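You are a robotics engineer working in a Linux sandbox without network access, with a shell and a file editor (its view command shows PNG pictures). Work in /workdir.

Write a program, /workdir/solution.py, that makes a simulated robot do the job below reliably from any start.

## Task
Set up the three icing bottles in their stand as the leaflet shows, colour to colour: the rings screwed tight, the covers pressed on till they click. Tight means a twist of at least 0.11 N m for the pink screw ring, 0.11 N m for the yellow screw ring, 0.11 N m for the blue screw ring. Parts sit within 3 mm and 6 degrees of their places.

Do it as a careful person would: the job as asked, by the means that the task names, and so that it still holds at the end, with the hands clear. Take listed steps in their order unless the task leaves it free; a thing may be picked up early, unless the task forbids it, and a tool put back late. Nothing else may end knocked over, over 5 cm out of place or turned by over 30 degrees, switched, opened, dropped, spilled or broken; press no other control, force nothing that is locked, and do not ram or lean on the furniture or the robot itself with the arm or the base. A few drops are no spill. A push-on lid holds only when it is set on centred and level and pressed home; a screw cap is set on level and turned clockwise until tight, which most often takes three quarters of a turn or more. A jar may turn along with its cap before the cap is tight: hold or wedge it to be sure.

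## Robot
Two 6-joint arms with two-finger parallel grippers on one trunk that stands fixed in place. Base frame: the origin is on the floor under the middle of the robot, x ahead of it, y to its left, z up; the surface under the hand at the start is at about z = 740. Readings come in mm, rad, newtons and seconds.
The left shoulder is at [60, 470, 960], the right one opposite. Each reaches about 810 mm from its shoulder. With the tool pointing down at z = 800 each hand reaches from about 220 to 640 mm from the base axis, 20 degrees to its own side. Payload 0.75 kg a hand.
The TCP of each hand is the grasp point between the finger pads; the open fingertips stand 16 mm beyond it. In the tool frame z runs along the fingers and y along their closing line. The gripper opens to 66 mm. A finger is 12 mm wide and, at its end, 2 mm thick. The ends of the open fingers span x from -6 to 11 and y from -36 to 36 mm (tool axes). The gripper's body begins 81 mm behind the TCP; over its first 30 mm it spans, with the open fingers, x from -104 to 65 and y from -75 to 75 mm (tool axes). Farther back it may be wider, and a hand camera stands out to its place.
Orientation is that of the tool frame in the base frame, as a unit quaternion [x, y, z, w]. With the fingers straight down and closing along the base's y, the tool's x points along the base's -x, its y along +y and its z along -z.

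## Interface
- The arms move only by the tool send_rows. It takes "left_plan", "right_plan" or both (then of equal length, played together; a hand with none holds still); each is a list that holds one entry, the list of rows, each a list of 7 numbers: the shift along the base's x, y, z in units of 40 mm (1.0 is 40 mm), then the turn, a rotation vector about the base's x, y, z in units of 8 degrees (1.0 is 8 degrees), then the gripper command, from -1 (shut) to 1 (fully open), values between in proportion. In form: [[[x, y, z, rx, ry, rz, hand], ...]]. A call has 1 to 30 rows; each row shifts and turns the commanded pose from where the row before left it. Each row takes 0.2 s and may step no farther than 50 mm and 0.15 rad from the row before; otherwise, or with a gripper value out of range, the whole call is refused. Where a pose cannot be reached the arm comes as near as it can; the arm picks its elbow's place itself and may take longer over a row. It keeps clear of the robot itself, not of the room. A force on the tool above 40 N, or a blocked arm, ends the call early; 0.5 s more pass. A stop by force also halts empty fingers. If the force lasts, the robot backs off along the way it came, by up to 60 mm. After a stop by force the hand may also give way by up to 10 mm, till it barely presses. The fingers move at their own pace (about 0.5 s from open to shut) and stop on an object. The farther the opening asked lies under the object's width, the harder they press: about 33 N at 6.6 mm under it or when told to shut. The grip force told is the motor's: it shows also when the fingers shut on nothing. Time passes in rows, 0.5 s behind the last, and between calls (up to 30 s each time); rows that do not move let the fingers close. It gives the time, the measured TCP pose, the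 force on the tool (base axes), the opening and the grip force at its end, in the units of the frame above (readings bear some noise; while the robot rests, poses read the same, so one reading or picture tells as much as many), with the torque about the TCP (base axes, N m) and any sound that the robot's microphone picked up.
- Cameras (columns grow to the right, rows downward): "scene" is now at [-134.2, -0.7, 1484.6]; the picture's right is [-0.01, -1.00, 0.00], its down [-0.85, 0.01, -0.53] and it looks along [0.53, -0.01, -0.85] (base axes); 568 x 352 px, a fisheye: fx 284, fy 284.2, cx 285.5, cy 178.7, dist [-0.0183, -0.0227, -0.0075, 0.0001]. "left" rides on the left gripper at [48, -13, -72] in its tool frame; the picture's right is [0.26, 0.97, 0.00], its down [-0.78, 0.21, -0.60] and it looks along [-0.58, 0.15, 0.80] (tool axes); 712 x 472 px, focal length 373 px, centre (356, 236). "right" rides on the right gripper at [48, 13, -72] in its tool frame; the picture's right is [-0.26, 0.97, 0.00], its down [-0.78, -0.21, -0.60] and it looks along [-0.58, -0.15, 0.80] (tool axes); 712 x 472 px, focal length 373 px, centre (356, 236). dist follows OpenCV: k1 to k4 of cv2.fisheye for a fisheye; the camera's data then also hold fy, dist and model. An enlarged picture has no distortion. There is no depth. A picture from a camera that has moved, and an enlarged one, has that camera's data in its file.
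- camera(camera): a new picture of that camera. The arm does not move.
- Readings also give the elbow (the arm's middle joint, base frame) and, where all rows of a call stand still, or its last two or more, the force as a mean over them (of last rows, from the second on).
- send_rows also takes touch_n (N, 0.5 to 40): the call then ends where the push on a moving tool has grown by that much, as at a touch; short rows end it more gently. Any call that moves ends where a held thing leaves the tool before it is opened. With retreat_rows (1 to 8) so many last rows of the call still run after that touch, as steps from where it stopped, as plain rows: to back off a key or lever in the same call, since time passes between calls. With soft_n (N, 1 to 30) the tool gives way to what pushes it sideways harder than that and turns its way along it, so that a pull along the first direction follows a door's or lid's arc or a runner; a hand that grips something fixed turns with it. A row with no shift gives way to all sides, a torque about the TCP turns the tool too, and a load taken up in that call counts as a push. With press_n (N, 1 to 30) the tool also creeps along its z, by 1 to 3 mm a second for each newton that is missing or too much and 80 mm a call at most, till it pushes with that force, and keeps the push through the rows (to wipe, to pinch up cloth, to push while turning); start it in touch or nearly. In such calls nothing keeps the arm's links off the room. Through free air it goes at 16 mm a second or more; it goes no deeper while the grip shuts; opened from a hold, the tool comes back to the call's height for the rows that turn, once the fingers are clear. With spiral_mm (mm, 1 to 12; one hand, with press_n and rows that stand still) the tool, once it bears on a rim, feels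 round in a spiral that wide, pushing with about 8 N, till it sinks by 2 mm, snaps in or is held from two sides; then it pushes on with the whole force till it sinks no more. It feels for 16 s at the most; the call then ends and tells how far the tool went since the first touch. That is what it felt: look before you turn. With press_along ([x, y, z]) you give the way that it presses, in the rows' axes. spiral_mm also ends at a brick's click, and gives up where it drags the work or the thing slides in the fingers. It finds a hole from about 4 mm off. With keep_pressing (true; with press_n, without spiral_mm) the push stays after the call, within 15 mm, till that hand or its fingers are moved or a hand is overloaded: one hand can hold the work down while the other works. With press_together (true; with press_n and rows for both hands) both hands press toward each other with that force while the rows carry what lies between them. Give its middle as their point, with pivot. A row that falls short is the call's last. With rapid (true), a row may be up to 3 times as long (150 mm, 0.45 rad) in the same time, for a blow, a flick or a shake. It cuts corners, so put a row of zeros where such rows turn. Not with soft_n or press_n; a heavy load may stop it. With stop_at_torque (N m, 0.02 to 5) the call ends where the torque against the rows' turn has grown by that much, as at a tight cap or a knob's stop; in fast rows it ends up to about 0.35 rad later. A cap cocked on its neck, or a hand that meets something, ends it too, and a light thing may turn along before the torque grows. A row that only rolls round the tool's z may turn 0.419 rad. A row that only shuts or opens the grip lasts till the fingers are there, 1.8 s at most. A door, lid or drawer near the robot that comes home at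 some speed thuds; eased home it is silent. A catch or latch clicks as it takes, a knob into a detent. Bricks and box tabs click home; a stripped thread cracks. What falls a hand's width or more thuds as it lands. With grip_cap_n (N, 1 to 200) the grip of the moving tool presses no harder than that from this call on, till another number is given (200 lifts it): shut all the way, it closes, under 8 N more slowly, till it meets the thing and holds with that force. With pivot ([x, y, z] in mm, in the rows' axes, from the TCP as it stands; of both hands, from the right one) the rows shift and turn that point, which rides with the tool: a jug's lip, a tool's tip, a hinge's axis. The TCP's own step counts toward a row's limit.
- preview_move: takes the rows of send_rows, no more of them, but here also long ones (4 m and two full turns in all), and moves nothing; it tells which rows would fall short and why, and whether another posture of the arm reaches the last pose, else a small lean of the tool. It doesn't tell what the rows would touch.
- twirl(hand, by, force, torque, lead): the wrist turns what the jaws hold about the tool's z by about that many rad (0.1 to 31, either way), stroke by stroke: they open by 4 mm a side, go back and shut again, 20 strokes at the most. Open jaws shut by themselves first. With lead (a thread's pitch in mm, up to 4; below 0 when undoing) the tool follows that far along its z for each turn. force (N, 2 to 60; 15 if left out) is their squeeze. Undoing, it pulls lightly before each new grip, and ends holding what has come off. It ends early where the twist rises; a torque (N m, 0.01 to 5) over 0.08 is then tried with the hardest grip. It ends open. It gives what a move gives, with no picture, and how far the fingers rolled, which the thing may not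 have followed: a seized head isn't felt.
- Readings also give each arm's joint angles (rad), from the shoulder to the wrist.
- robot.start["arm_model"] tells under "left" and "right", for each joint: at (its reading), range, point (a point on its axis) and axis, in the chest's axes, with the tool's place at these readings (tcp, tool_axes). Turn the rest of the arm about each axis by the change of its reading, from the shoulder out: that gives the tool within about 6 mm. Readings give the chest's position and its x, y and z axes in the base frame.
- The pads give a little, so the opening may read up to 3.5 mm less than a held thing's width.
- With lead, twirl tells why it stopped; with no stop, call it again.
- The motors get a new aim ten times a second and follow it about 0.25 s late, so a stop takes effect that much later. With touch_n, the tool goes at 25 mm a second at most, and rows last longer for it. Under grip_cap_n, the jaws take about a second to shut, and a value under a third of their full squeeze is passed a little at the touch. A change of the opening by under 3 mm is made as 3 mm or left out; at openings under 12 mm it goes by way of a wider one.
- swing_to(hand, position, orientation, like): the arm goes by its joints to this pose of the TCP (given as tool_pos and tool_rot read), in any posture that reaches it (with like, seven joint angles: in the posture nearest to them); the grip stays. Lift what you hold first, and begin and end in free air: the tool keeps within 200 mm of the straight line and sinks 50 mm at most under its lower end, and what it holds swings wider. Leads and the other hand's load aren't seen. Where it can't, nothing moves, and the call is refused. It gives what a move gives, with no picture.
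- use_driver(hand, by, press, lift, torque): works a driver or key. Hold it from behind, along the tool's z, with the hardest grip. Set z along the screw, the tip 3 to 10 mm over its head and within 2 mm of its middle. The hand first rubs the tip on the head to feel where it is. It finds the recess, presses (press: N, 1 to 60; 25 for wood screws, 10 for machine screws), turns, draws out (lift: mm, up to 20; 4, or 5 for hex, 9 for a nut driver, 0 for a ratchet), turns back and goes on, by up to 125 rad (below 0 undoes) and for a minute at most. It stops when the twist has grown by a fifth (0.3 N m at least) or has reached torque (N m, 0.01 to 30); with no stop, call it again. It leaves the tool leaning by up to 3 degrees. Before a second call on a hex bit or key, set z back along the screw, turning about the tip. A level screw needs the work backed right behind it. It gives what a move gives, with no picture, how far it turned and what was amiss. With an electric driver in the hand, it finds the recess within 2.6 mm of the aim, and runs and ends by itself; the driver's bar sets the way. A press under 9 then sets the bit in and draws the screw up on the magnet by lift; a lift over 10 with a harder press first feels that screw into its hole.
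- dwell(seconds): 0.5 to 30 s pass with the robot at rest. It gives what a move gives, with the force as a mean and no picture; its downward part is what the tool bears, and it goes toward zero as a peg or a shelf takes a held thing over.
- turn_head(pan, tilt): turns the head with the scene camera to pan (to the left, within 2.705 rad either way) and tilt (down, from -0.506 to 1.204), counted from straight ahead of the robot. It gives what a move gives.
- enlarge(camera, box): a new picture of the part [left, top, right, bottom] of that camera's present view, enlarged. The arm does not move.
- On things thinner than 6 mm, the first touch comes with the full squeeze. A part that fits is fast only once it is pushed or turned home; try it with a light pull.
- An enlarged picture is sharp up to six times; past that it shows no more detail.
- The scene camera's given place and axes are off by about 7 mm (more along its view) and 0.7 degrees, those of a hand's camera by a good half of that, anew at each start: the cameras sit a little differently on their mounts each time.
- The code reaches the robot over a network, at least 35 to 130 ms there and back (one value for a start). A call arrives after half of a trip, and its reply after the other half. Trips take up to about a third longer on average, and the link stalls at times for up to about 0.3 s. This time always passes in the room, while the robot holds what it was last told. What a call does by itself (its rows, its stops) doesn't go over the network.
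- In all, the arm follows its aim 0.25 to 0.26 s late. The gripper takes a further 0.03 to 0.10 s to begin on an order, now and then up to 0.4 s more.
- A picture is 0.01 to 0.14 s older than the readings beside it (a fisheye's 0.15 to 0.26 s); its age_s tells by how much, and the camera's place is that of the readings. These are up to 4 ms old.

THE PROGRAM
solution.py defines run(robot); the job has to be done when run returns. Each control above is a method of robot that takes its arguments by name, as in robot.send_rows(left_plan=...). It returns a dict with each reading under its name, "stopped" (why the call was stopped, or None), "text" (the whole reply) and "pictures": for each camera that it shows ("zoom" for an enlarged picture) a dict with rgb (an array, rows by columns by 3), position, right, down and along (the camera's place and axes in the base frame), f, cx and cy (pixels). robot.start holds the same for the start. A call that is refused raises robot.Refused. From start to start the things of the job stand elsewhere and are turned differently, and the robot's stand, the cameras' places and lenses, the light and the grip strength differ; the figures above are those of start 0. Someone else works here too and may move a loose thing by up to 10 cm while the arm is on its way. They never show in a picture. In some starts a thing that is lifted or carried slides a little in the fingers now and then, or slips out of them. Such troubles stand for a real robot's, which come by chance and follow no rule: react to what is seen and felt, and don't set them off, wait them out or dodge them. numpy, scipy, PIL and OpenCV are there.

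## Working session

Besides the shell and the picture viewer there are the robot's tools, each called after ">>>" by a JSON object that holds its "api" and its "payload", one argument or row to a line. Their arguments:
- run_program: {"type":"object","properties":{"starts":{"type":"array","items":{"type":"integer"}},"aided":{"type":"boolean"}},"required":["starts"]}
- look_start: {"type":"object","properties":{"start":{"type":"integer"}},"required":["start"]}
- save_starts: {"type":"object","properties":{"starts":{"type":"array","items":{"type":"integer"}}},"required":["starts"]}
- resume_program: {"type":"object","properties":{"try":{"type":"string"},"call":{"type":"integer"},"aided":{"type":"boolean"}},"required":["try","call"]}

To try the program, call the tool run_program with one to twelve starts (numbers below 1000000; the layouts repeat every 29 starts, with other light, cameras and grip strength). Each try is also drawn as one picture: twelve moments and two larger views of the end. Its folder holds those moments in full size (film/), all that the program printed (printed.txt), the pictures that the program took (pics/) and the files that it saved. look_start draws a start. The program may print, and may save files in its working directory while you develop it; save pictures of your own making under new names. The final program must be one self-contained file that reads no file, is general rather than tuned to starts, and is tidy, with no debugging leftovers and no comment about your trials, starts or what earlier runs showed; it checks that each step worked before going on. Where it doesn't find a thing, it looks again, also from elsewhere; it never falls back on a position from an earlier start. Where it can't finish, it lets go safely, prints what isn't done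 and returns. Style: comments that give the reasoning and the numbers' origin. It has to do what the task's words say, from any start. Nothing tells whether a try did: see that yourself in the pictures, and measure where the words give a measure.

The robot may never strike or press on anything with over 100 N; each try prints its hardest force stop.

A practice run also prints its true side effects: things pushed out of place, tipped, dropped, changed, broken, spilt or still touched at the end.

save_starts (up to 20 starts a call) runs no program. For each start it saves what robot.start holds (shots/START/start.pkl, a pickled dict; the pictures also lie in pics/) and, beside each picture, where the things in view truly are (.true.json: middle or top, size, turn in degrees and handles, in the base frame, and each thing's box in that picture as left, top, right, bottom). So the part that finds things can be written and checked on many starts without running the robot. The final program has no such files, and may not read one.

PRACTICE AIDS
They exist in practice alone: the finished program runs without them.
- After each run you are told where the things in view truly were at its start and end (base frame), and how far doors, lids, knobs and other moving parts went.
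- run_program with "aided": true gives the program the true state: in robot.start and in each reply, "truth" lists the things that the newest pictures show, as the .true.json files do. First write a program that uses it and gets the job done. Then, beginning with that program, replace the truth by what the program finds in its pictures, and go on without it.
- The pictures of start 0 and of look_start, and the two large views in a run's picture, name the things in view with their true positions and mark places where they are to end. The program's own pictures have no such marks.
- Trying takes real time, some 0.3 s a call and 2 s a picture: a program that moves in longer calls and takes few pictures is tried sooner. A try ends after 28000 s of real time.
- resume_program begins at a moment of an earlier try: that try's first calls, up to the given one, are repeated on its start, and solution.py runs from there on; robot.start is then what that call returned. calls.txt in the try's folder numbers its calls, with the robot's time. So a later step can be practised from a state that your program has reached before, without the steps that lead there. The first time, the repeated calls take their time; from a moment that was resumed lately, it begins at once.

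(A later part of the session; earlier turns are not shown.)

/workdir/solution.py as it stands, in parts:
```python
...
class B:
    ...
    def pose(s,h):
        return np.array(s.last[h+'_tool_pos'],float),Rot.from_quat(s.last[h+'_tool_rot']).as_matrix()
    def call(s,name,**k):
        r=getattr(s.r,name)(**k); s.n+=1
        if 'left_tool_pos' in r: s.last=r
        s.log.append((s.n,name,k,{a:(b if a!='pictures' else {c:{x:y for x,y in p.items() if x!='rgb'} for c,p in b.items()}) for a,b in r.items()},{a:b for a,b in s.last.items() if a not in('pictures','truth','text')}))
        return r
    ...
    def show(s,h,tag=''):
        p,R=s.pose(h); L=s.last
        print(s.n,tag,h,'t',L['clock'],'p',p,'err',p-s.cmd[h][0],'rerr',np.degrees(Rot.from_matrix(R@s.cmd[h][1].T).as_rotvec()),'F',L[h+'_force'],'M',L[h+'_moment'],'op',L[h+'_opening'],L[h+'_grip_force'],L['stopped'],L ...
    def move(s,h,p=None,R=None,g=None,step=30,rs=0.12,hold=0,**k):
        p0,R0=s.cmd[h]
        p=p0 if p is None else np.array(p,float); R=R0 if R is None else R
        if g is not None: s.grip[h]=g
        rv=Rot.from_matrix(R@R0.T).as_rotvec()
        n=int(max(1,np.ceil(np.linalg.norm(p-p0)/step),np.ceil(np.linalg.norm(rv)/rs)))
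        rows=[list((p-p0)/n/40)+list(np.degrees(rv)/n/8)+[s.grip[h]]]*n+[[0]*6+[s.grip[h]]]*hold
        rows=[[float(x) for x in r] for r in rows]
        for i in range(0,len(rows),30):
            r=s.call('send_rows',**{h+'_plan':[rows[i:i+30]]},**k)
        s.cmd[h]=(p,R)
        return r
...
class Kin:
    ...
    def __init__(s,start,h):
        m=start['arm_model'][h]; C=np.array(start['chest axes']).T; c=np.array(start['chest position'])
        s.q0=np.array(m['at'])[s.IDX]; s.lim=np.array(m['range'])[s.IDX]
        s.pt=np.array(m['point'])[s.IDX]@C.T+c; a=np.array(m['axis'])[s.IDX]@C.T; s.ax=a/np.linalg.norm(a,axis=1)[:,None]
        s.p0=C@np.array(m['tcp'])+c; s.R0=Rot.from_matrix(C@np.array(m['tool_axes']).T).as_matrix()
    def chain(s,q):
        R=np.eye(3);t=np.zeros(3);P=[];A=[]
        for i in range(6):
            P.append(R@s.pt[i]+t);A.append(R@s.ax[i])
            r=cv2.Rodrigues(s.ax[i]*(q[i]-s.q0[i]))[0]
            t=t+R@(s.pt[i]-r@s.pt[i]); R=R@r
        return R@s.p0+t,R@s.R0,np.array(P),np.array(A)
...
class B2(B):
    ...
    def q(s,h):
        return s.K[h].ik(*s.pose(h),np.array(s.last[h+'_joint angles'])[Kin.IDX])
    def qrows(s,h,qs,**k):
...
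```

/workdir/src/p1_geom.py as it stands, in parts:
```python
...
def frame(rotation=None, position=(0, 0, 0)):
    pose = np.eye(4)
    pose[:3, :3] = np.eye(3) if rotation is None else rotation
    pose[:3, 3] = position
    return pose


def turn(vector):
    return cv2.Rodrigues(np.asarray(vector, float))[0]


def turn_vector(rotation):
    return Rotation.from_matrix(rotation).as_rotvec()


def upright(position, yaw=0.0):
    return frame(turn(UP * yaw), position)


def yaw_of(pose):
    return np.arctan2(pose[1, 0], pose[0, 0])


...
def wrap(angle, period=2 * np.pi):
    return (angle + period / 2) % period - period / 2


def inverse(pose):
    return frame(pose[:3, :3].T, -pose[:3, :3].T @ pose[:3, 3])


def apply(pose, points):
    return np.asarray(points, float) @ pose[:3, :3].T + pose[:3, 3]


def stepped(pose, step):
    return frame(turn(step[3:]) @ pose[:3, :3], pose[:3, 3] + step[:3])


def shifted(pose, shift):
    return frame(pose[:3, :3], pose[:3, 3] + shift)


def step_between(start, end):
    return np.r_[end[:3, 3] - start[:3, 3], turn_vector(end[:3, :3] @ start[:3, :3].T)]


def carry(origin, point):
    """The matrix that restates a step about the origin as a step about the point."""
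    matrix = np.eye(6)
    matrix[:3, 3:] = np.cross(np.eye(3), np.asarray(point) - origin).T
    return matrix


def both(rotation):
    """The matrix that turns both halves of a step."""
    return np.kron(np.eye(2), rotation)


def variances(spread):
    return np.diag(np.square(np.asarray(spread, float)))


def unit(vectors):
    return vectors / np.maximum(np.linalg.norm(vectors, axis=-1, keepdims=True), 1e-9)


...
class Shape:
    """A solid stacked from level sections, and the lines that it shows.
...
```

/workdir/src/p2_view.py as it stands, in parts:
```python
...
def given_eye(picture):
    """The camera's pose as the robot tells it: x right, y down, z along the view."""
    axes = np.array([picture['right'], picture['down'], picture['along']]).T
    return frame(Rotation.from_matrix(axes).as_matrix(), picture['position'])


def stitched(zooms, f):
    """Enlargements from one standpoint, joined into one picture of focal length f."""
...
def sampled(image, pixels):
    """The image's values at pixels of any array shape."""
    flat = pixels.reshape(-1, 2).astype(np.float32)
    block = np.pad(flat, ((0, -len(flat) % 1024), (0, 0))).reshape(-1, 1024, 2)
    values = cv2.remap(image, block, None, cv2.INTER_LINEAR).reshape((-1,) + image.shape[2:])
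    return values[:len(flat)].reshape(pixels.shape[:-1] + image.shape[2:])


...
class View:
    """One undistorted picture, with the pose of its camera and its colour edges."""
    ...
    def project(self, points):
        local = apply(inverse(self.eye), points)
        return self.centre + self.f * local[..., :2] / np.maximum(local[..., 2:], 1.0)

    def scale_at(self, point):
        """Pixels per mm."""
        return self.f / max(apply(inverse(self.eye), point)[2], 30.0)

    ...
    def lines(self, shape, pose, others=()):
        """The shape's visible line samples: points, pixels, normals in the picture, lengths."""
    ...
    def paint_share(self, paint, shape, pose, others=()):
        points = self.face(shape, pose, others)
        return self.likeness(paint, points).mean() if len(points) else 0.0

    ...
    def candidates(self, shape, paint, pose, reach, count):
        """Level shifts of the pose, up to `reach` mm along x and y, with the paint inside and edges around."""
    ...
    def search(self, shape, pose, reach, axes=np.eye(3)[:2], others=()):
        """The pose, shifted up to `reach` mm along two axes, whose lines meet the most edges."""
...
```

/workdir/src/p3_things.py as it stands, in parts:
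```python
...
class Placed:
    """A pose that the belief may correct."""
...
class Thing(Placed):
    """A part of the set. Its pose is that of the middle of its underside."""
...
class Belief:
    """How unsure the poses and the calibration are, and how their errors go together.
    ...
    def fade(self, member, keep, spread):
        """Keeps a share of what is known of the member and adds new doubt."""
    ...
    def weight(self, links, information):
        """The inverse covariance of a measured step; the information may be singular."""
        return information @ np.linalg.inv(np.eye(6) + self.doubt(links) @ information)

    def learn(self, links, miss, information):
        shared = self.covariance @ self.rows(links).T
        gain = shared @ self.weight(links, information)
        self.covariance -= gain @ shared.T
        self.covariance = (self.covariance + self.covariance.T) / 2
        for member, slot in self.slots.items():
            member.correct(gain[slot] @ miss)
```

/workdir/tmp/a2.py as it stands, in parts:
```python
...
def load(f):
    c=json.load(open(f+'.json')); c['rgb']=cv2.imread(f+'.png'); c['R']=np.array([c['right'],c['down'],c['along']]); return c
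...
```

```bash
cd /workdir && cat > src/p4_arm.py <<'E'


# ---------------------------------------------------------------- the arms

class Trouble(Exception):
    """A step did not go as planned."""


def pointing(azimuth, tilt):
    """Tool axes with the fingers down, leaning ahead by tilt, closing level and across the azimuth."""
    return turn(UP * azimuth) @ turn((0, -tilt, 0)) @ np.diag([-1.0, 1.0, -1.0])


class Chain:
    """The geometry of one arm."""
    JOINTS = [0, 1, 3, 4, 5, 6]     # the third reading belongs to no joint
    REACH = 592.0                   # shoulder to wrist; stretched out it is 606
    LEAST_BEND = 0.45               # a straighter wrist makes the forearm spin

    def __init__(self, start, hand):
        model = start['arm_model'][hand]
        chest = frame(np.array(start['chest axes']).T, start['chest position'])
        self.rest, self.limits, points, axes = (np.array(model[key])[self.JOINTS]
                                                for key in ('at', 'range', 'point', 'axis'))
        self.points, self.axes = apply(chest, points), unit(axes @ chest[:3, :3].T)
        self.tool = chest @ frame(Rotation.from_matrix(np.array(model['tool_axes']).T).as_matrix(), model['tcp'])
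        self.shoulder = self.points[1]
        self.wrist = apply(inverse(self.tool), self.points[4])

    def forward(self, joints):
        """The tool's pose, and a point and the direction of each joint's axis."""
        rotation, shift, points, axes = np.eye(3), np.zeros(3), [], []
        for point, axis, angle in zip(self.points, self.axes, joints - self.rest):
            points.append(rotation @ point + shift)
            axes.append(rotation @ axis)
            rotation = rotation @ turn(axis * angle)
            shift = points[-1] - rotation @ point
        return frame(rotation, shift) @ self.tool, np.array(points), np.array(axes)

    def pose(self, joints):
        return self.forward(joints)[0]

    def jacobian(self, joints, point):
        """The step about the point for a radian of each joint."""
        _, points, axes = self.forward(joints)
        return np.vstack([np.cross(axes, point - points).T, axes.T])

    def solve(self, pose, joints):
        """The joint angles for a pose, in the posture of the given ones."""
        weights = np.array([1, 1, 1, 200, 200, 200.0])
        for _ in range(40):
            reached, points, axes = self.forward(joints)
            miss = step_between(reached, pose) * weights
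            if np.abs(miss).max() < 0.01:
                break
            rows = np.vstack([np.cross(axes, reached[:3, 3] - points).T, axes.T]) * weights[:, None]
            step = np.linalg.solve(rows.T @ rows + np.eye(6), rows.T @ miss)
            joints = joints + step * min(1, 0.3 / np.abs(step).max())
        return joints

    def stretch(self, pose):
        return np.linalg.norm(apply(pose, self.wrist) - self.shoulder)

    def bearing(self, point):
        return np.arctan2(point[1] - self.shoulder[1], point[0] - self.shoulder[0])

    def posture(self, pose):
        """Joint angles for the pose with the elbow up and the wrist bent down, or None."""
        if not 200 < self.stretch(pose) < self.REACH:
            return None
        guess = np.array([self.rest[0], 0.5, 1.2, 0, 1.2, 0])
        guess[0] += self.axes[0, 2] * wrap(self.bearing(apply(pose, self.wrist)) - self.bearing(self.points[4]))
        guess[5] = turn_vector(self.pose(guess)[:3, :3].T @ pose[:3, :3]) @ self.tool[:3, :3].T @ self.axes[5]
        joints = self.solve(pose, guess)
        fits = np.abs(step_between(self.pose(joints), pose)).max() < 0.02 and joints[4] > self.LEAST_BEND \
            and np.all((joints > self.limits[:, 0] + 0.1) & (joints < self.limits[:, 1] - 0.1))
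        return joints if fits else None


class Fingers:
    """The two wedge fingers in the tool frame, as measured in the hand pictures.

    Corners are (x, distance outward from the opening, z).
    """
    TIP = [(8.1, 0, 16), (8.1, 1.8, 16), (-1.6, 0, 16), (-1.6, 1.8, 16)]
    WEDGE = TIP + [(20.5, 6.2, -48), (20.5, 30, -48), (-23.6, 6.2, -48), (-23.6, 30, -48)]
    KNUCKLE = [(x, y, z) for x, z in ((17, -26), (27, -33), (31, -42), (31, -60), (0, -60)) for y in (4.5, 42)]
    EDGES = [((8.1, 1.8, 16), (14.25, 14.9, -14)), ((8.1, -0.05, 16), (-1.6, -0.05, 16)),
             ((-1.6, -0.05, 16), (-17.4, 4.3, -30))]

    def __init__(self, opening):
        self.opening = opening
        shares = np.linspace(0.12, 0.88, 12)[:, None]
        ends = [pair for edge in self.EDGES for pair in self.sides(edge)]
        self.points = np.vstack([a + (b - a) * shares for a, b in ends])
        self.tangents = np.repeat([unit(b - a) for a, b in ends], len(shares), axis=0)
        self.lengths = np.repeat([np.linalg.norm(b - a) / 15 for a, b in ends], len(shares))

    def sides(self, corners):
        return [(np.array(corners) + (0, self.opening / 2, 0)) * (1, side, 1) for side in (1, -1)]

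    def lines_seen_from(self, eye):
        """From 40 mm of opening on, the hand's camera sees all these edges."""
        return np.arange(len(self.points))

    def hide(self, view, tool):
        for corners in self.sides(self.WEDGE) + self.sides(self.KNUCKLE):
            hull = cv2.convexHull(np.rint(view.project(apply(tool, corners))).astype(np.int32))
            cv2.fillConvexPoly(view.free, hull, 0)
        view.free = cv2.erode(view.free, np.ones((7, 7)))


class Angles:
    """Six joint errors that the belief may correct."""

    def __init__(self):
        self.value = np.zeros(6)

    def correct(self, step):
        self.value = self.value + step


class Arm:
    """One arm with its camera. All poses here are true ones: the readings' errors are taken out.

    Friction holds each joint a little behind its aim, to the one side or the
    other. The rows add this slack, so the arm stops where it is meant to.
    """
    SLACK = np.array([2.5, 19, 5, 3.5, 5, 3]) / 1000    # rad, measured on slow moves there and back
    LEAST = np.array([0.5, 1.2, 0.7, 1.2, 1.2, 3]) / 1000   # rad: smaller moves are left out
    PLAY = np.array([0.7, 0.8, 1, 2, 2, 2]) / 1000      # rad: error that changes from place to place

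    def __init__(self, robot, hand, belief):
        self.robot, self.hand, self.belief = robot, hand, belief
        self.chain = Chain(robot.start, hand)
        self.joints = self.chain.rest.copy()
        self.slack, self.widths = np.zeros(6), self.SLACK.copy()
        self.opening = self.asked_opening = robot.start[hand + '_opening']
        self.reply = robot.start
        self.grey = None
        self.given_mount = inverse(self.chain.tool) @ given_eye(robot.start['pictures'][hand])
        self.offsets, self.play, self.mount = Angles(), Angles(), Placed(self.given_mount)
        # The task gives 2 to 6 degrees for the tool, most of it in the wrist,
        # and about 4 mm and 0.4 degrees for the camera on its mount.
        belief.fade(self.offsets, 0, np.radians([1, 0.7, 0.7, 2, 1.5, 3.5]))
        belief.fade(self.play, 0, self.PLAY)
        belief.fade(self.mount, 0, [3, 3, 3, 0.005, 0.005, 0.005])

    # ---- where it is

    def true_joints(self):
        return self.joints + self.offsets.value + self.play.value

    def tool(self):
        return self.chain.pose(self.true_joints())

    def eye(self):
        return self.tool() @ self.mount.pose

    def links(self, point):
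        """How the calibration's errors shift what the camera shows at the point."""
        joints = -self.chain.jacobian(self.true_joints(), point)
        return {self.offsets: joints, self.play: joints,
                self.mount: -carry(self.eye()[:3, 3], point) @ both(self.tool()[:3, :3])}

    def call(self, name, **arguments):
        """Calls the robot and takes in the readings."""
        self.reply = reply = getattr(self.robot, name)(**arguments)
        before = self.joints
        # The position is read to 0.1 mm, the angles only to a milliradian: both are weighed.
        joints = np.array(reply[self.hand + '_joint angles'])[Chain.JOINTS]
        read = frame(Rotation.from_quat(reply[self.hand + '_tool_rot']).as_matrix(), reply[self.hand + '_tool_pos'])
        pose = self.chain.pose(joints)
        weights = 1 / np.array([0.12, 0.12, 0.12, 0.0012, 0.0012, 0.0012])
        rows = self.chain.jacobian(joints, pose[:3, 3]) * weights[:, None]
        self.joints = joints + np.linalg.solve(rows.T @ rows + np.eye(6) / 0.0006 ** 2,
                                               rows.T @ (step_between(pose, read) * weights))
        self.opening = reply[self.hand + '_opening']
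        keep = np.exp(-np.linalg.norm(self.joints - before) / 0.3 - 0.03)
        self.play.value = self.play.value * keep
        self.belief.fade(self.play, keep, self.PLAY * np.sqrt(1 - keep ** 2))
        return reply

    def view(self, masked=True):
        picture = self.robot.camera(camera=self.hand)['pictures'][self.hand]
        self.joints = self.chain.solve(given_eye(picture) @ inverse(self.given_mount), self.joints)
        view = View(picture, self.eye(), self.grey)
        if masked:
            Fingers(self.opening).hide(view, self.tool())
        return view

    # ---- moving

    def send(self, steps, **options):
        """Sends steps of the aim as rows, split where they are too long for one."""
        rows = []
        for step in steps:
            parts = int(max(np.linalg.norm(step[:3]) / 48, np.linalg.norm(step[3:]) / 0.14)) + 1
            row = np.r_[step[:3] / 40 / parts, np.degrees(step[3:]) / 8 / parts, self.asked_opening / 33 - 1]
            rows += [row.tolist()] * parts
        for first in range(0, len(rows), 30):
            reply = self.call('send_rows', **{self.hand + '_plan': [rows[first:first + 30]]}, **options)
            if reply['stopped']:
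                break
        return reply

    def follow(self, path, **options):
        """Goes through a list of true joint angles, one row each."""
        start, errors = self.joints, self.offsets.value + self.play.value
        here, slack, ways = start, self.slack, np.zeros(6)
        aims = [self.chain.pose(here + slack)]
        for joints in path:
            moves = np.abs(joints - errors - here) > self.LEAST
            ways = np.where(moves, np.sign(joints - errors - here), ways)
            here = np.where(moves, joints - errors, here)
            slack = np.where(moves, ways * np.maximum(self.widths, ways * slack), slack)
            aims.append(self.chain.pose(here + slack))
        reply = self.send([step_between(*pair) for pair in zip(aims, aims[1:])], **options)
        # A joint that has moved stands at the edge of its slack; one that has
        # not has taken up the whole change of its aim.
        left = slack + here - self.joints
        moved = (self.joints - start) * ways > 0.001
        if reply['stopped']:
            self.slack = np.zeros(6)
        elif np.abs(here - start).max() > 0.12:
            self.slack = np.where(ways != 0, ways * self.widths, np.clip(left, -self.widths, self.widths))
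        else:
            turned = moved & (ways * self.slack < 0)
            self.widths = np.clip(self.widths + 0.2 * turned * (ways * left - self.widths),
                                  0.6 * self.SLACK, 1.6 * self.SLACK)
            self.slack = np.clip(np.where(moved, (left + ways * self.widths) / 2, left),
                                 -self.widths - 0.003, self.widths + 0.003)
        return reply

    def line_to(self, pose, pace, start=None):
        """Joint angles along the straight line to the pose, `pace` mm apart."""
        joints = self.true_joints() if start is None else start
        begin = self.chain.pose(joints)
        step = step_between(begin, pose)
        count = int(max(np.linalg.norm(step[:3]), 250 * np.linalg.norm(step[3:])) / pace) + 1
        path = []
        for k in range(1, count + 1):
            joints = self.chain.solve(stepped(begin, step * k / count), joints)
            path.append(joints)
        return path

    def slide(self, pose, pace=10.0, **options):
        return self.follow(self.line_to(pose, pace), **options)

    def raised(self, pose, height):
        """The pose lifted to the height, drawn in toward the shoulder if the arm is too short for that."""
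        pose = shifted(pose, UP * max(height - pose[2, 3], 0))
        inward = unit((self.chain.shoulder - pose[:3, 3]) * (1, 1, 0))
        while self.chain.stretch(pose) > Chain.REACH + 3:
            pose = shifted(pose, 2 * inward)
        return pose

    def travel(self, pose, height):
        """Rises to the height, swings over by the joints and comes down to the pose."""
        path = self.line_to(self.raised(self.tool(), height), 20)
        end = self.chain.posture(pose)
        if end is None:
            raise Trouble(f'the {self.hand} arm does not reach that place')
        over = self.chain.solve(self.raised(pose, height), end)
        count = int(np.max(np.abs(over - path[-1]) / (0.06, 0.06, 0.08, 0.11, 0.11, 0.11))) + 1
        path += list(np.linspace(path[-1], over, count + 1)[1:])
        return self.follow(path + self.line_to(pose, 15, over))

    def settle(self, pose, point, within=0.5):
        """Corrects the pose till the point (tool frame) is this near its place, seen from above.

        The shoulder has by far the most slack, so it is spared.
        """
        for _ in range(6):
            tool, joints = self.tool(), self.true_joints()
            place = apply(tool, point)
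            miss = np.r_[apply(pose, point) - place, step_between(tool, pose)[3:]]
            if np.hypot(*miss[:2]) < within and abs(miss[2]) < 3 * within and np.linalg.norm(miss[3:]) < 0.02:
                break
            weights = np.array([1, 1, 0.4, 40, 40, 40])
            rows = self.chain.jacobian(joints, place) * weights[:, None]
            spare = variances([20, 150 if abs(miss[2]) < 3 * within else 20, 20, 20, 20, 10])
            self.follow([joints + np.linalg.solve(rows.T @ rows + spare, rows.T @ (miss * weights))])

    def grip(self, opening, **options):
        self.asked_opening = opening
        return self.send([np.zeros(6)], **options)
E
cat > src/p5_world.py <<'E'


# ---------------------------------------------------------------- what is where

class World:
    """The robot's picture of the table, kept up to date by looking."""
    LOOSE = [40, 40, 0.2, 0.002, 0.002, 1.0]    # a thing that stands somewhere on a known level
    HOLE = Shape([(0, 30), (7, 30)])            # the board around a coupler, which hides its foot
    AREA = ((250, 760), (-440, 640))            # the part of the table that the arms can work on

    def __init__(self, robot):
        self.robot, self.belief = robot, Belief()
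        self.left, self.right = (Arm(robot, hand, self.belief) for hand in ('left', 'right'))
        self.stand = Thing('stand', STAND, WALNUT, [TABLE])
        self.bottles = {c: Thing(c + ' bottle', BOTTLE, PALE[c]) for c in COLOURS}
        self.couplers = [Thing('coupler', COUPLER, WHITE, [BOARD - 7, BOARD, TABLE]) for _ in COLOURS]
        self.nozzles = {c: Thing(m + ' nozzle', NOZZLES[m], METAL[m]) for c, m in NOZZLE_OF.items()}
        self.rings = {c: Thing(c + ' ring', RING, PLASTIC[c]) for c in COLOURS}
        self.covers = {c: Thing(c + ' cover', COVER, PLASTIC[c]) for c in COLOURS}
        self.things = [*self.covers.values(), *self.rings.values(), *self.bottles.values(),
                       *self.couplers, *self.nozzles.values(), self.stand]
        self.held = {}      # thing: (arm, its pose in the tool frame)
        self.head = Head(robot, self.belief)

    def put(self, thing, pose, spread):
        thing.pose = pose
        self.belief.fade(thing, 0, spread)

    def standing(self):
        return [thing for thing in self.things if thing.pose is not None and thing not in self.held]

    def around(self, thing):
        """All else that may hide the thing, as (shape, pose)."""
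        others = [(other.shape, other.pose) for other in self.standing() if other is not thing]
        others += [(other.shape, arm.tool() @ pose) for other, (arm, pose) in self.held.items() if other is not thing]
        if thing in self.couplers and thing not in self.held and thing.pose is not None \
                and abs(thing.pose[2, 3] - thing.levels[0]) < 3:
            others.append((self.HOLE, thing.pose))
        return others

    def sight(self, camera, view, thing, others=None):
        """Matches the thing where it is believed to be, and learns from it. Gives the fit, or None."""
        view.eye = camera.eye()
        others = self.around(thing) if others is None else others
        links = {**camera.links(thing.pose[:3, 3]), thing: np.eye(6)}
        doubt = self.belief.doubt(links)
        reach = min(3 * np.sqrt(np.linalg.eigvalsh(doubt[:3, :3])[-1]) + 0.5, 35)
        pose = thing.pose
        if reach > 15 and thing is not self.stand:
            starts = view.candidates(thing.shape, thing.paint, pose, reach, 2)
            starts = [view.search(thing.shape, start, 5, others=others) for start in starts]
        else:
            starts = [view.search(thing.shape, pose, reach, others=others)]
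        freedom = 4 * doubt + variances([0.5, 0.5, 0.5, 0.005, 0.005, 0.01])
        fits = [view.fit(thing.shape, start, freedom, others, 3 if reach < 10 else 5) for start in starts]
        fit = max(fits, key=lambda fit: fit.support, default=None)
        if fit is None or fit.support < 0.6 or fit.length < 25 \
                or view.paint_share(thing.paint, thing.shape, fit.pose, others) < 0.4:
            return None
        miss, information = step_between(pose, fit.pose), self.trusted(view, thing, fit)
        fit.surprise = miss @ self.belief.weight(links, information) @ miss
        if fit.surprise > 30:
            return None
        self.belief.learn(links, miss, information)
        view.eye = camera.eye()
        return fit

    @staticmethod
    def trusted(view, thing, fit):
        """The fit's information, less what small errors of the shape and of the edges take from it."""
        sight = apply(fit.pose, UP * thing.shape.height / 2) - view.eye[:3, 3]
        size = np.hypot(thing.shape.radius, thing.shape.height / 2)
        blur = 0.1 + 0.3 / view.scale_at(fit.pose[:3, 3])       # mm
        floor = variances([blur] * 3 + [2 * blur / size] * 3)
        floor[:3, :3] += np.outer(sight, sight) * (blur / size) ** 2
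        return fit.information @ np.linalg.inv(np.eye(6) + floor @ fit.information)

    def in_view(self, view, thing, least=0.5):
        """Whether this share of the thing's lines is open to the camera."""
        middle = view.project(apply(thing.pose, UP * thing.shape.height / 2))
        margin = thing.shape.radius * view.scale_at(thing.pose[:3, 3])
        if np.any(middle < -margin) or np.any(middle > view.size + margin):
            return False
        whole = thing.shape.lengths[thing.shape.lines_seen_from(apply(inverse(thing.pose), view.eye[:3, 3]))].sum()
        return view.lines(thing.shape, thing.pose, self.around(thing))[3].sum() > min(least * whole, 150)

    def look(self, arm):
        """Takes a hand picture and learns from all that it shows. Gives the view and the fits."""
        view, fits = arm.view(), {}
        for _ in range(2):      # what was missed at first may be found once the rest has set the camera right
            for thing in self.standing():
                if fits.get(thing) is None and self.in_view(view, thing):
                    fits[thing] = self.sight(arm, view, thing)
            if not any(fits.values()):
                break
        return view, fits

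    # ---- the scene camera

    def find(self, view, thing, pose, reach, count=12):
        """Fits of the thing within reach of the pose, best first, each with its merit."""
        others = self.around(thing)
        found = []
        for start in view.candidates(thing.shape, thing.paint, pose, reach, count):
            if thing in self.couplers and abs(pose[2, 3] - thing.levels[0]) < 1:
                others = self.around(thing) + [(self.HOLE, start)]
            for yaw in [0] if thing.round else np.radians([-30, 0, 30]):
                guess = view.search(thing.shape, start @ upright((0, 0, 0), yaw), 5, others=others)
                fit = view.fit(thing.shape, guess, variances([6, 6, 6, 0.01, 0.01, 0.2]), others, 3)
                fit.merit = fit.support * view.paint_share(thing.paint, thing.shape, fit.pose, others)
                fit.level = pose[2, 3]
                found.append(fit)
        return sorted(found, key=lambda fit: -fit.merit)

    def find_stand(self, view, middle, reach):
        """The stand's pose from its three dots, or None."""
        dots = [[fit.pose[:3, 3] for fit in
                 self.find(view, Thing('dot', DOT, PLASTIC[c]), upright((*middle, TABLE + 40)), reach)
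                 if fit.merit > 0.6] for c in COLOURS]
        for pink, yellow, blue in itertools.product(*dots):
            along = (blue - pink)[:2]
            if abs(np.linalg.norm(along) - 160) < 10 and np.linalg.norm((pink + blue - 2 * yellow)[:2]) < 12:
                return upright((*yellow[:2], TABLE), np.arctan2(along[1], along[0])) @ upright((0, -DOT_Y, 0))
        return None

    def survey(self, things):
        """Looks for these things all over the table. Gives those that were not found."""
        view = self.head.view(self.AREA)
        middle, reach = np.mean(self.AREA, axis=1), np.ptp(self.AREA, axis=1) / 2
        for thing in things:
            thing.pose = None
        for thing in sorted(things, key=lambda thing: thing is not self.stand):
            view.eye = self.head.eye()
            if thing is self.stand:
                pose = self.find_stand(view, middle, reach)
                if pose is not None:
                    self.put(thing, pose, [3, 3, 0.2, 0.002, 0.002, 0.03])
            else:
                fits = self.find(view, thing, upright((*middle, thing.levels[0])), reach, 24 if thing.paint in (WHITE, METAL['silver']) else 8)
                if fits and fits[0].merit > 0.55:
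                    pose = fits[0].pose
                    sight = pose[:3, 3] - view.eye[:3, 3]
                    place = pose[:3, 3] + sight * (fits[0].level - pose[2, 3]) / sight[2]
                    self.put(thing, upright(place, yaw_of(pose)), [3, 3, 0.2, 0.002, 0.002, 0.1])
            if thing.pose is not None:
                self.believe_anew(view, thing)
        return [thing for thing in things if thing.pose is None]

    def believe_anew(self, view, thing):
        """Ties a thing that the scene camera has just found to that camera's errors."""
        self.put(thing, thing.pose, self.LOOSE)
        fit = view.fit(thing.shape, thing.pose, variances([6, 6, 6, 0.01, 0.01, 0.1]), self.around(thing), 4)
        links = {**self.head.links(thing.pose[:3, 3]), thing: np.eye(6)}
        self.belief.learn(links, step_between(thing.pose, fit.pose), self.trusted(view, thing, fit))

    # ---- calibration

    def gauge_fingers(self, arm):
        """Finds how the camera sits on the hand, from the fingers at two openings over the bare table."""
        for opening in (42, 66):
            arm.grip(opening)
            view, fingers = arm.view(masked=False), Fingers(arm.opening)
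            if arm.grey is None:
                arm.grey = np.median(view.smooth[:100].reshape(-1, 3), axis=0)
            tool = arm.tool()
            links = {arm.mount: arm.links(tool[:3, 3])[arm.mount]}
            start = view.search(fingers, tool, 8, view.eye[:3, :2].T)
            fit = view.fit(fingers, start, 4 * self.belief.doubt(links), width=10)
            fit = view.fit(fingers, fit.pose, 4 * self.belief.doubt(links))
            if fit.support > 0.6:
                floor = variances([0.2, 0.2, 0.3, 0.003, 0.003, 0.003])
                self.belief.learn(links, step_between(tool, fit.pose),
                                  fit.information @ np.linalg.inv(np.eye(6) + floor @ fit.information))

    def viewpoint(self, arm, point, distance, swing, tilt):
        """A tool pose that shows the point clear of the fingers, or None.

        `swing` turns the hand away from the line from the shoulder.
        """
        sight = unit(arm.mount.pose[:3, :3] @ (0, -0.22, 1))
        for more in np.radians([0, 10, 20, 30]):
            axes = pointing(arm.chain.bearing(point) + swing, tilt + more)
            pose = frame(axes, point - axes @ (arm.mount.pose[:3, 3] + distance * sight))
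            if arm.chain.posture(pose) is not None:
                return pose
        return None

    def calibrate(self, arm, groups):
        """Looks at groups of things from several sides, which shows the errors of the joints."""
        for group, views in groups:
            middle = np.mean([apply(thing.pose, UP * thing.shape.height / 2) for thing in group], axis=0)
            for distance, swing, tilt in views:
                pose = self.viewpoint(arm, middle, distance, np.radians(swing), np.radians(tilt))
                if pose is not None and pose[2, 3] > TABLE + 135:
                    arm.travel(pose, TABLE + 160)
                    self.look(arm)


class Head:
    """The scene camera, turned to the table once and then left so."""
    TILE = 76       # px of the fisheye; enlarged about 7 times, a tile shows all the detail there is

    def __init__(self, robot, belief):
        self.robot = robot
        robot.turn_head(pan=0.0, tilt=0.85)
        self.lens = robot.camera(camera='scene')['pictures']['scene']
        self.given = given_eye(self.lens)
        self.place = Placed(self.given)
        belief.fade(self.place, 0, [7, 7, 8, 0.01, 0.01, 0.01])     # the task's 7 mm and 0.7 degrees

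    def eye(self):
        return self.place.pose

    def links(self, point):
        return {self.place: -carry(self.eye()[:3, 3], point)}

    def view(self, area):
        """A sharp picture of this part of the table, ((x0, x1), (y0, y1)), and of what stands on it."""
        lens = self.lens
        points = np.array(list(itertools.product(*np.linspace(*np.transpose(area), 5).T, (TABLE, TABLE + 100))))
        matrix = np.array([[lens['f'], 0, lens['cx']], [0, lens['fy'], lens['cy']], [0, 0, 1.0]])
        pixels = cv2.fisheye.projectPoints(apply(inverse(self.eye()), points)[None], np.zeros(3), np.zeros(3),
                                           matrix, np.array(lens['dist'], float))[0][0]
        low, high = pixels.min(axis=0), pixels.max(axis=0)
        counts = np.ceil((high - low) / self.TILE).astype(int)
        lefts, tops = ((low + high)[k] / 2 + self.TILE * (np.arange(counts[k]) - counts[k] / 2) for k in (0, 1))
        zooms = [self.robot.enlarge(camera='scene', box=[int(left - 3), int(top - 3), int(left + self.TILE + 3),
                                                         int(top + self.TILE + 3)])['pictures']['zoom']
                 for left in lefts for top in tops]
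        view = View(stitched(zooms, 1800), self.eye())
        front = list(itertools.product(range(260, 400, 20), range(-300, 400, 40), [TABLE]))
        view.grey = np.median(sampled(view.smooth, view.project(np.array(front))), axis=0)
        return view
E
cat > dev/dbg.py <<'E'


# ======================= development hooks
import pickle, time, traceback
np.set_printoptions(precision=2,suppress=True,linewidth=170)
class Rec:
    """records all calls, for offline replay"""
    def __init__(s,robot):
        s.r=robot; s.start=robot.start; s.Refused=robot.Refused; s.calls=[]; s.last=robot.start; s.truth={}
    def __getattr__(s,name):
        def f(**k):
            r=getattr(s.r,name)(**k); c=dict(r)
            c['pictures']={n:{**{a:b for a,b in p.items() if a!='rgb'},'png':cv2.imencode('.png',p['rgb'],[cv2.IMWRITE_PNG_COMPRESSION,1])[1].tobytes()} for n,p in r.get('pictures',{}).items()}
            s.calls.append((name,k,c))
            if 'clock' in r: s.last=r
            for t in r.get('truth') or []: s.truth[t['name']]=t
            return r
        return f
    def save(s): pickle.dump((s.start,s.calls),open('calls.pkl','wb'))
LOG=open('log.txt','w'); REC=None; VIEWS=[]
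def log(*a): print(f'[{len(REC.calls)} {REC.last["clock"]:.0f}s]',*a,file=LOG,flush=True)
def snap(w,view,extra=()):
    VIEWS.append(dict(call=len(REC.calls),eye=view.eye.copy(),free=cv2.imencode('.png',view.free)[1].tobytes(),things=[(t.name,t.pose.copy()) for t in w.standing()]+[(t.name,a.tool()@p) for t,(a,p) in w.held.items()]+list(extra)))
_sight=World.sight
def sight(self,camera,view,thing,*a,**k):
    p0=thing.pose.copy(); f=_sight(self,camera,view,thing,*a,**k)
    log('   sight',thing.name,'NONE' if f is None else f'sup {f.support:.2f} len {f.length:.0f} chi {f.surprise:.1f} miss {step_between(p0,f.pose)[:3]} {np.degrees(step_between(p0,f.pose)[3:])} -> {thing.pose[:3,3]}')
    return f
World.sight=sight
_look=World.look
def look(self,arm,*a,**k):
    r=_look(self,arm,*a,**k); snap(self,r[0])
    log('look',arm.hand,arm.tool()[:3,3],'off',np.degrees(arm.offsets.value),'play',arm.play.value*1000,'mount',step_between(arm.given_mount,arm.mount.pose)[:3],np.degrees(step_between(arm.given_mount,arm.mount.pose)[3:]))
    return r
World.look=look
_follow=Arm.follow
def follow(self,path,**k):
    r=_follow(self,path,**k); e=step_between(self.chain.pose(path[-1]),self.tool())
    log(' move',self.hand,len(path),'at',self.tool()[:3,3],'err',e[:3],'dq',np.round((self.true_joints()-path[-1])*1000).astype(int),'w',np.round(self.widths*1000).astype(int),'F',r[self.hand+'_force'],'op',self.opening,k or '',r['stopped'] or '',r.get('sound',''))
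    return r
Arm.follow=follow
def run(robot):
    global REC
    REC=Rec(robot)
    try: main(REC)
    except Exception: traceback.print_exc(); log(traceback.format_exc()); print(traceback.format_exc()[-600:])
    finally: REC.save(); pickle.dump(VIEWS,open('views.pkl','wb'))
E
cat > dev/e7.py <<'E'
def park(arm):
    side=np.sign(arm.chain.shoulder[1]); arm.travel(frame(pointing(0,0),(320,side*500,980)),980)
def setup(robot):
    w=World(robot)
    for arm in(w.left,w.right):
        side=np.sign(arm.chain.shoulder[1]); p=np.array([330,side*230,960])
        arm.travel(frame(pointing(side*-np.pi/2,0),p),960); w.gauge_fingers(arm); log('mount',step_between(arm.given_mount,arm.mount.pose)[:3],arm.grey)
        park(arm)
    t=time.process_time(); miss=w.survey(w.things); log('missing',[m.name for m in miss],time.process_time()-t)
    for t in w.standing(): log(t.name,t.pose[:3,3],np.degrees(yaw_of(t.pose)).round(1))
    w.calibrate(w.left,[(list(w.bottles.values()),[(260,0,10),(230,45,0),(230,-45,5)]),(w.couplers,[(220,0,0)]),([w.stand],[(280,0,10),(250,55,10),(220,-30,15)])])
    park(w.left)
    w.calibrate(w.right,[(list(w.rings.values()),[(280,0,10),(240,50,0),(240,-50,10),(220,0,25)]),([w.stand],[(330,0,25)]),(list(w.nozzles.values()),[(220,-20,0)])])
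    park(w.right)
    for t in w.standing(): log(t.name,t.pose[:3,3],np.degrees(yaw_of(t.pose)).round(1))
    return w
def main(robot):
    w=setup(robot); arm=w.left; rng=np.random.default_rng(0)
    for i in range(6):
        p=np.array([rng.uniform(380,560),rng.uniform(150,300),900]); pose=frame(pointing(arm.chain.bearing(p)+rng.uniform(-.5,.5),rng.uniform(.1,.3)),p)
        if arm.chain.posture(pose) is None: continue
        log('trial'); arm.travel(pose,930); arm.settle(pose,np.array([0,0,20.]))
        for k in range(3):
            pose=shifted(pose,-UP*4); arm.slide(pose,2)
E
cat > mk.sh <<'E'
#!/bin/sh
# builds a development solution.py: sources + hooks + the given experiment files
cat src/p[0-9]*.py dev/dbg.py "$@" > solution.py && python3 -m py_compile solution.py
E
chmod +x mk.sh && ./mk.sh dev/e7.py && python3 - <<'E'
import pickle
d=pickle.load(open('runs/009_start1/survey.pkl','rb')); print({k:v for k,v in d['scene'].items() if k!='rgb'}); print({k:v for k,v in d['z'][0].items() if k!='rgb'})
E
```

```text
{'position': array([-1.2340e+02, -1.0000e-01,  1.4977e+03]), 'right': array([-0.001, -1.   ,  0.   ]), 'down': array([-0.7512,  0.0008, -0.66  ]), 'along': array([ 6.600e-01, -7.000e-04, -7.512e-01]), 'f': 284.0, 'cx': 285.5, 'cy': 178.7, 'fy': 284.2, 'dist': array([-0.0183, -0.0227, -0.0075,  0.0001]), 'model': 'fisheye', 'age_s': 0.187}
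{'position': array([-1.2340e+02, -1.0000e-01,  1.4977e+03]), 'right': array([-0.0011, -1.    ,  0.    ]), 'down': array([-0.7512,  0.0008, -0.66  ]), 'along': array([ 6.600e-01, -7.000e-04, -7.512e-01]), 'f': 1523.4, 'cx': 1053.4, 'cy': 535.9, 'age_s': 0.201}
```

>>> {"api": "run_program", "payload": {
  "starts": [0,5],
  "aided": true
}}

```text
start 0: the program ran to its end; ended at 137 s after 91 calls; force stops 0; side effects: none; picture: runs/010_start0/film.png
truly, at the start (base frame, mm): bottle stand middle [525.0, 107.0, 760.0], turned -98.0 degrees; pink icing bottle middle [605.0, 407.0, 795.0], turned -96.0 degrees; white coupler middle [497.0, 488.0, 759.0], turned -96.0 degrees; silver nozzle middle [473.0, -243.0, 771.0], turned -90.0 degrees; yellow icing bottle middle [598.0, 338.0, 795.0], turned -96.0 degrees; white coupler middle [490.0, 419.0, 759.0], turned -96.0 degrees; gold nozzle middle [473.0, -103.0, 771.0], turned -90.0 degrees; blue icing bottle middle [611.0, 477.0, 795.0], turned -96.0 degrees; white coupler middle [483.0, 349.0, 759.0], turned -96.0 degrees; black nozzle middle [473.0, -173.0, 771.0], turned -90.0 degrees; pink screw ring middle [548.0, -103.0, 767.0], turned 90.0 degrees; pink nozzle cover middle [623.0, -173.0, 772.0], turned 90.0 degrees; yellow screw ring middle [548.0, -173.0, 767.0], turned 90.0 degrees; yellow nozzle cover middle [623.0, -243.0, 772.0], turned 90.0 degrees; blue screw ring middle [548.0, -243.0, 767.0], turned 90.0 degrees; blue nozzle cover middle [623.0, -103.0, 772.0], turned 90.0 degrees
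truly, at the end (base frame, mm): bottle stand middle [525.0, 107.0, 760.0], turned -98.0 degrees; pink icing bottle middle [605.0, 407.0, 795.0], turned -96.0 degrees; white coupler middle [497.0, 488.0, 759.0], turned -96.0 degrees; silver nozzle middle [473.0, -243.0, 771.0], turned -90.0 degrees; white coupler middle [490.0, 419.0, 759.0], turned -96.0 degrees; blue icing bottle middle [611.0, 477.0, 795.0], turned -96.0 degrees; white coupler middle [483.0, 349.0, 759.0], turned -96.0 degrees; pink screw ring middle [548.0, -103.0, 767.0], turned 90.0 degrees; pink nozzle cover middle [623.0, -173.0, 772.0], turned 90.0 degrees; yellow screw ring middle [548.0, -173.0, 767.0], turned 90.0 degrees; yellow nozzle cover middle [623.0, -243.0, 772.0], turned 90.0 degrees; blue screw ring middle [548.0, -243.0, 767.0], turned 90.0 degrees; blue nozzle cover middle [623.0, -103.0, 772.0], turned 90.0 degrees; bottle board middle [550.0, 413.0, 747.0], turned -96.0 degrees; teal t-shirt middle [629.0, -505.0, 775.0], its own corners (two of the hem, then the upper outer ends) [[710.0, -510.0, 742.0], [634.0, -528.0, 741.0], [613.0, -407.0, 741.0], [690.0, -578.0, 743.0]], the middle of its top edge [537.0, -453.0, 742.0], 17% lying open; nozzle board middle [548.0, -173.0, 747.0], turned -90.0 degrees

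start 5: the program ran to its end; ended at 142 s after 97 calls; force stops 0; side effects: none; picture: runs/010_start5/film.png
truly, at the start (base frame, mm): bottle stand middle [501.0, 119.0, 760.0], turned -88.0 degrees; pink icing bottle middle [633.0, 426.0, 795.0], turned -81.0 degrees; silver nozzle middle [473.0, -243.0, 771.0], turned -90.0 degrees; yellow icing bottle middle [643.0, 357.0, 795.0], turned -81.0 degrees; gold nozzle middle [473.0, -103.0, 771.0], turned -90.0 degrees; blue icing bottle middle [622.0, 495.0, 795.0], turned -81.0 degrees; black nozzle middle [473.0, -173.0, 771.0], turned -90.0 degrees; pink screw ring middle [548.0, -103.0, 767.0], turned 90.0 degrees; pink nozzle cover middle [623.0, -173.0, 772.0], turned 90.0 degrees; yellow screw ring middle [548.0, -173.0, 767.0], turned 90.0 degrees; yellow nozzle cover middle [623.0, -243.0, 772.0], turned 90.0 degrees; blue screw ring middle [548.0, -243.0, 767.0], turned 90.0 degrees; blue nozzle cover middle [623.0, -103.0, 772.0], turned 90.0 degrees; nozzle board middle [548.0, -173.0, 747.0], turned -90.0 degrees; teal t-shirt middle [629.0, -505.0, 775.0], its own corners (two of the hem, then the upper outer ends) [[710.0, -510.0, 742.0], [634.0, -528.0, 741.0], [613.0, -407.0, 741.0], [690.0, -578.0, 743.0]], the middle of its top edge [537.0, -453.0, 742.0], 17% lying open
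truly, at the end (base frame, mm): bottle stand middle [501.0, 119.0, 760.0], turned -88.0 degrees; silver nozzle middle [473.0, -243.0, 771.0], turned -90.0 degrees; gold nozzle middle [473.0, -103.0, 771.0], turned -90.0 degrees; blue icing bottle middle [622.0, 495.0, 795.0], turned -81.0 degrees; black nozzle middle [473.0, -173.0, 771.0], turned -90.0 degrees; pink screw ring middle [548.0, -103.0, 767.0], turned 90.0 degrees; pink nozzle cover middle [623.0, -173.0, 772.0], turned 90.0 degrees; yellow screw ring middle [548.0, -173.0, 767.0], turned 90.0 degrees; yellow nozzle cover middle [623.0, -243.0, 772.0], turned 90.0 degrees; blue screw ring middle [548.0, -243.0, 767.0], turned 90.0 degrees; blue nozzle cover middle [623.0, -103.0, 772.0], turned 90.0 degrees; bottle board middle [578.0, 418.0, 747.0], turned -81.0 degrees; teal t-shirt middle [629.0, -505.0, 775.0], its own corners (two of the hem, then the upper outer ends) [[710.0, -510.0, 742.0], [634.0, -528.0, 741.0], [613.0, -407.0, 741.0], [690.0, -578.0, 743.0]], the middle of its top edge [537.0, -453.0, 742.0], 17% lying open; nozzle board middle [548.0, -173.0, 747.0], turned -90.0 degrees
```

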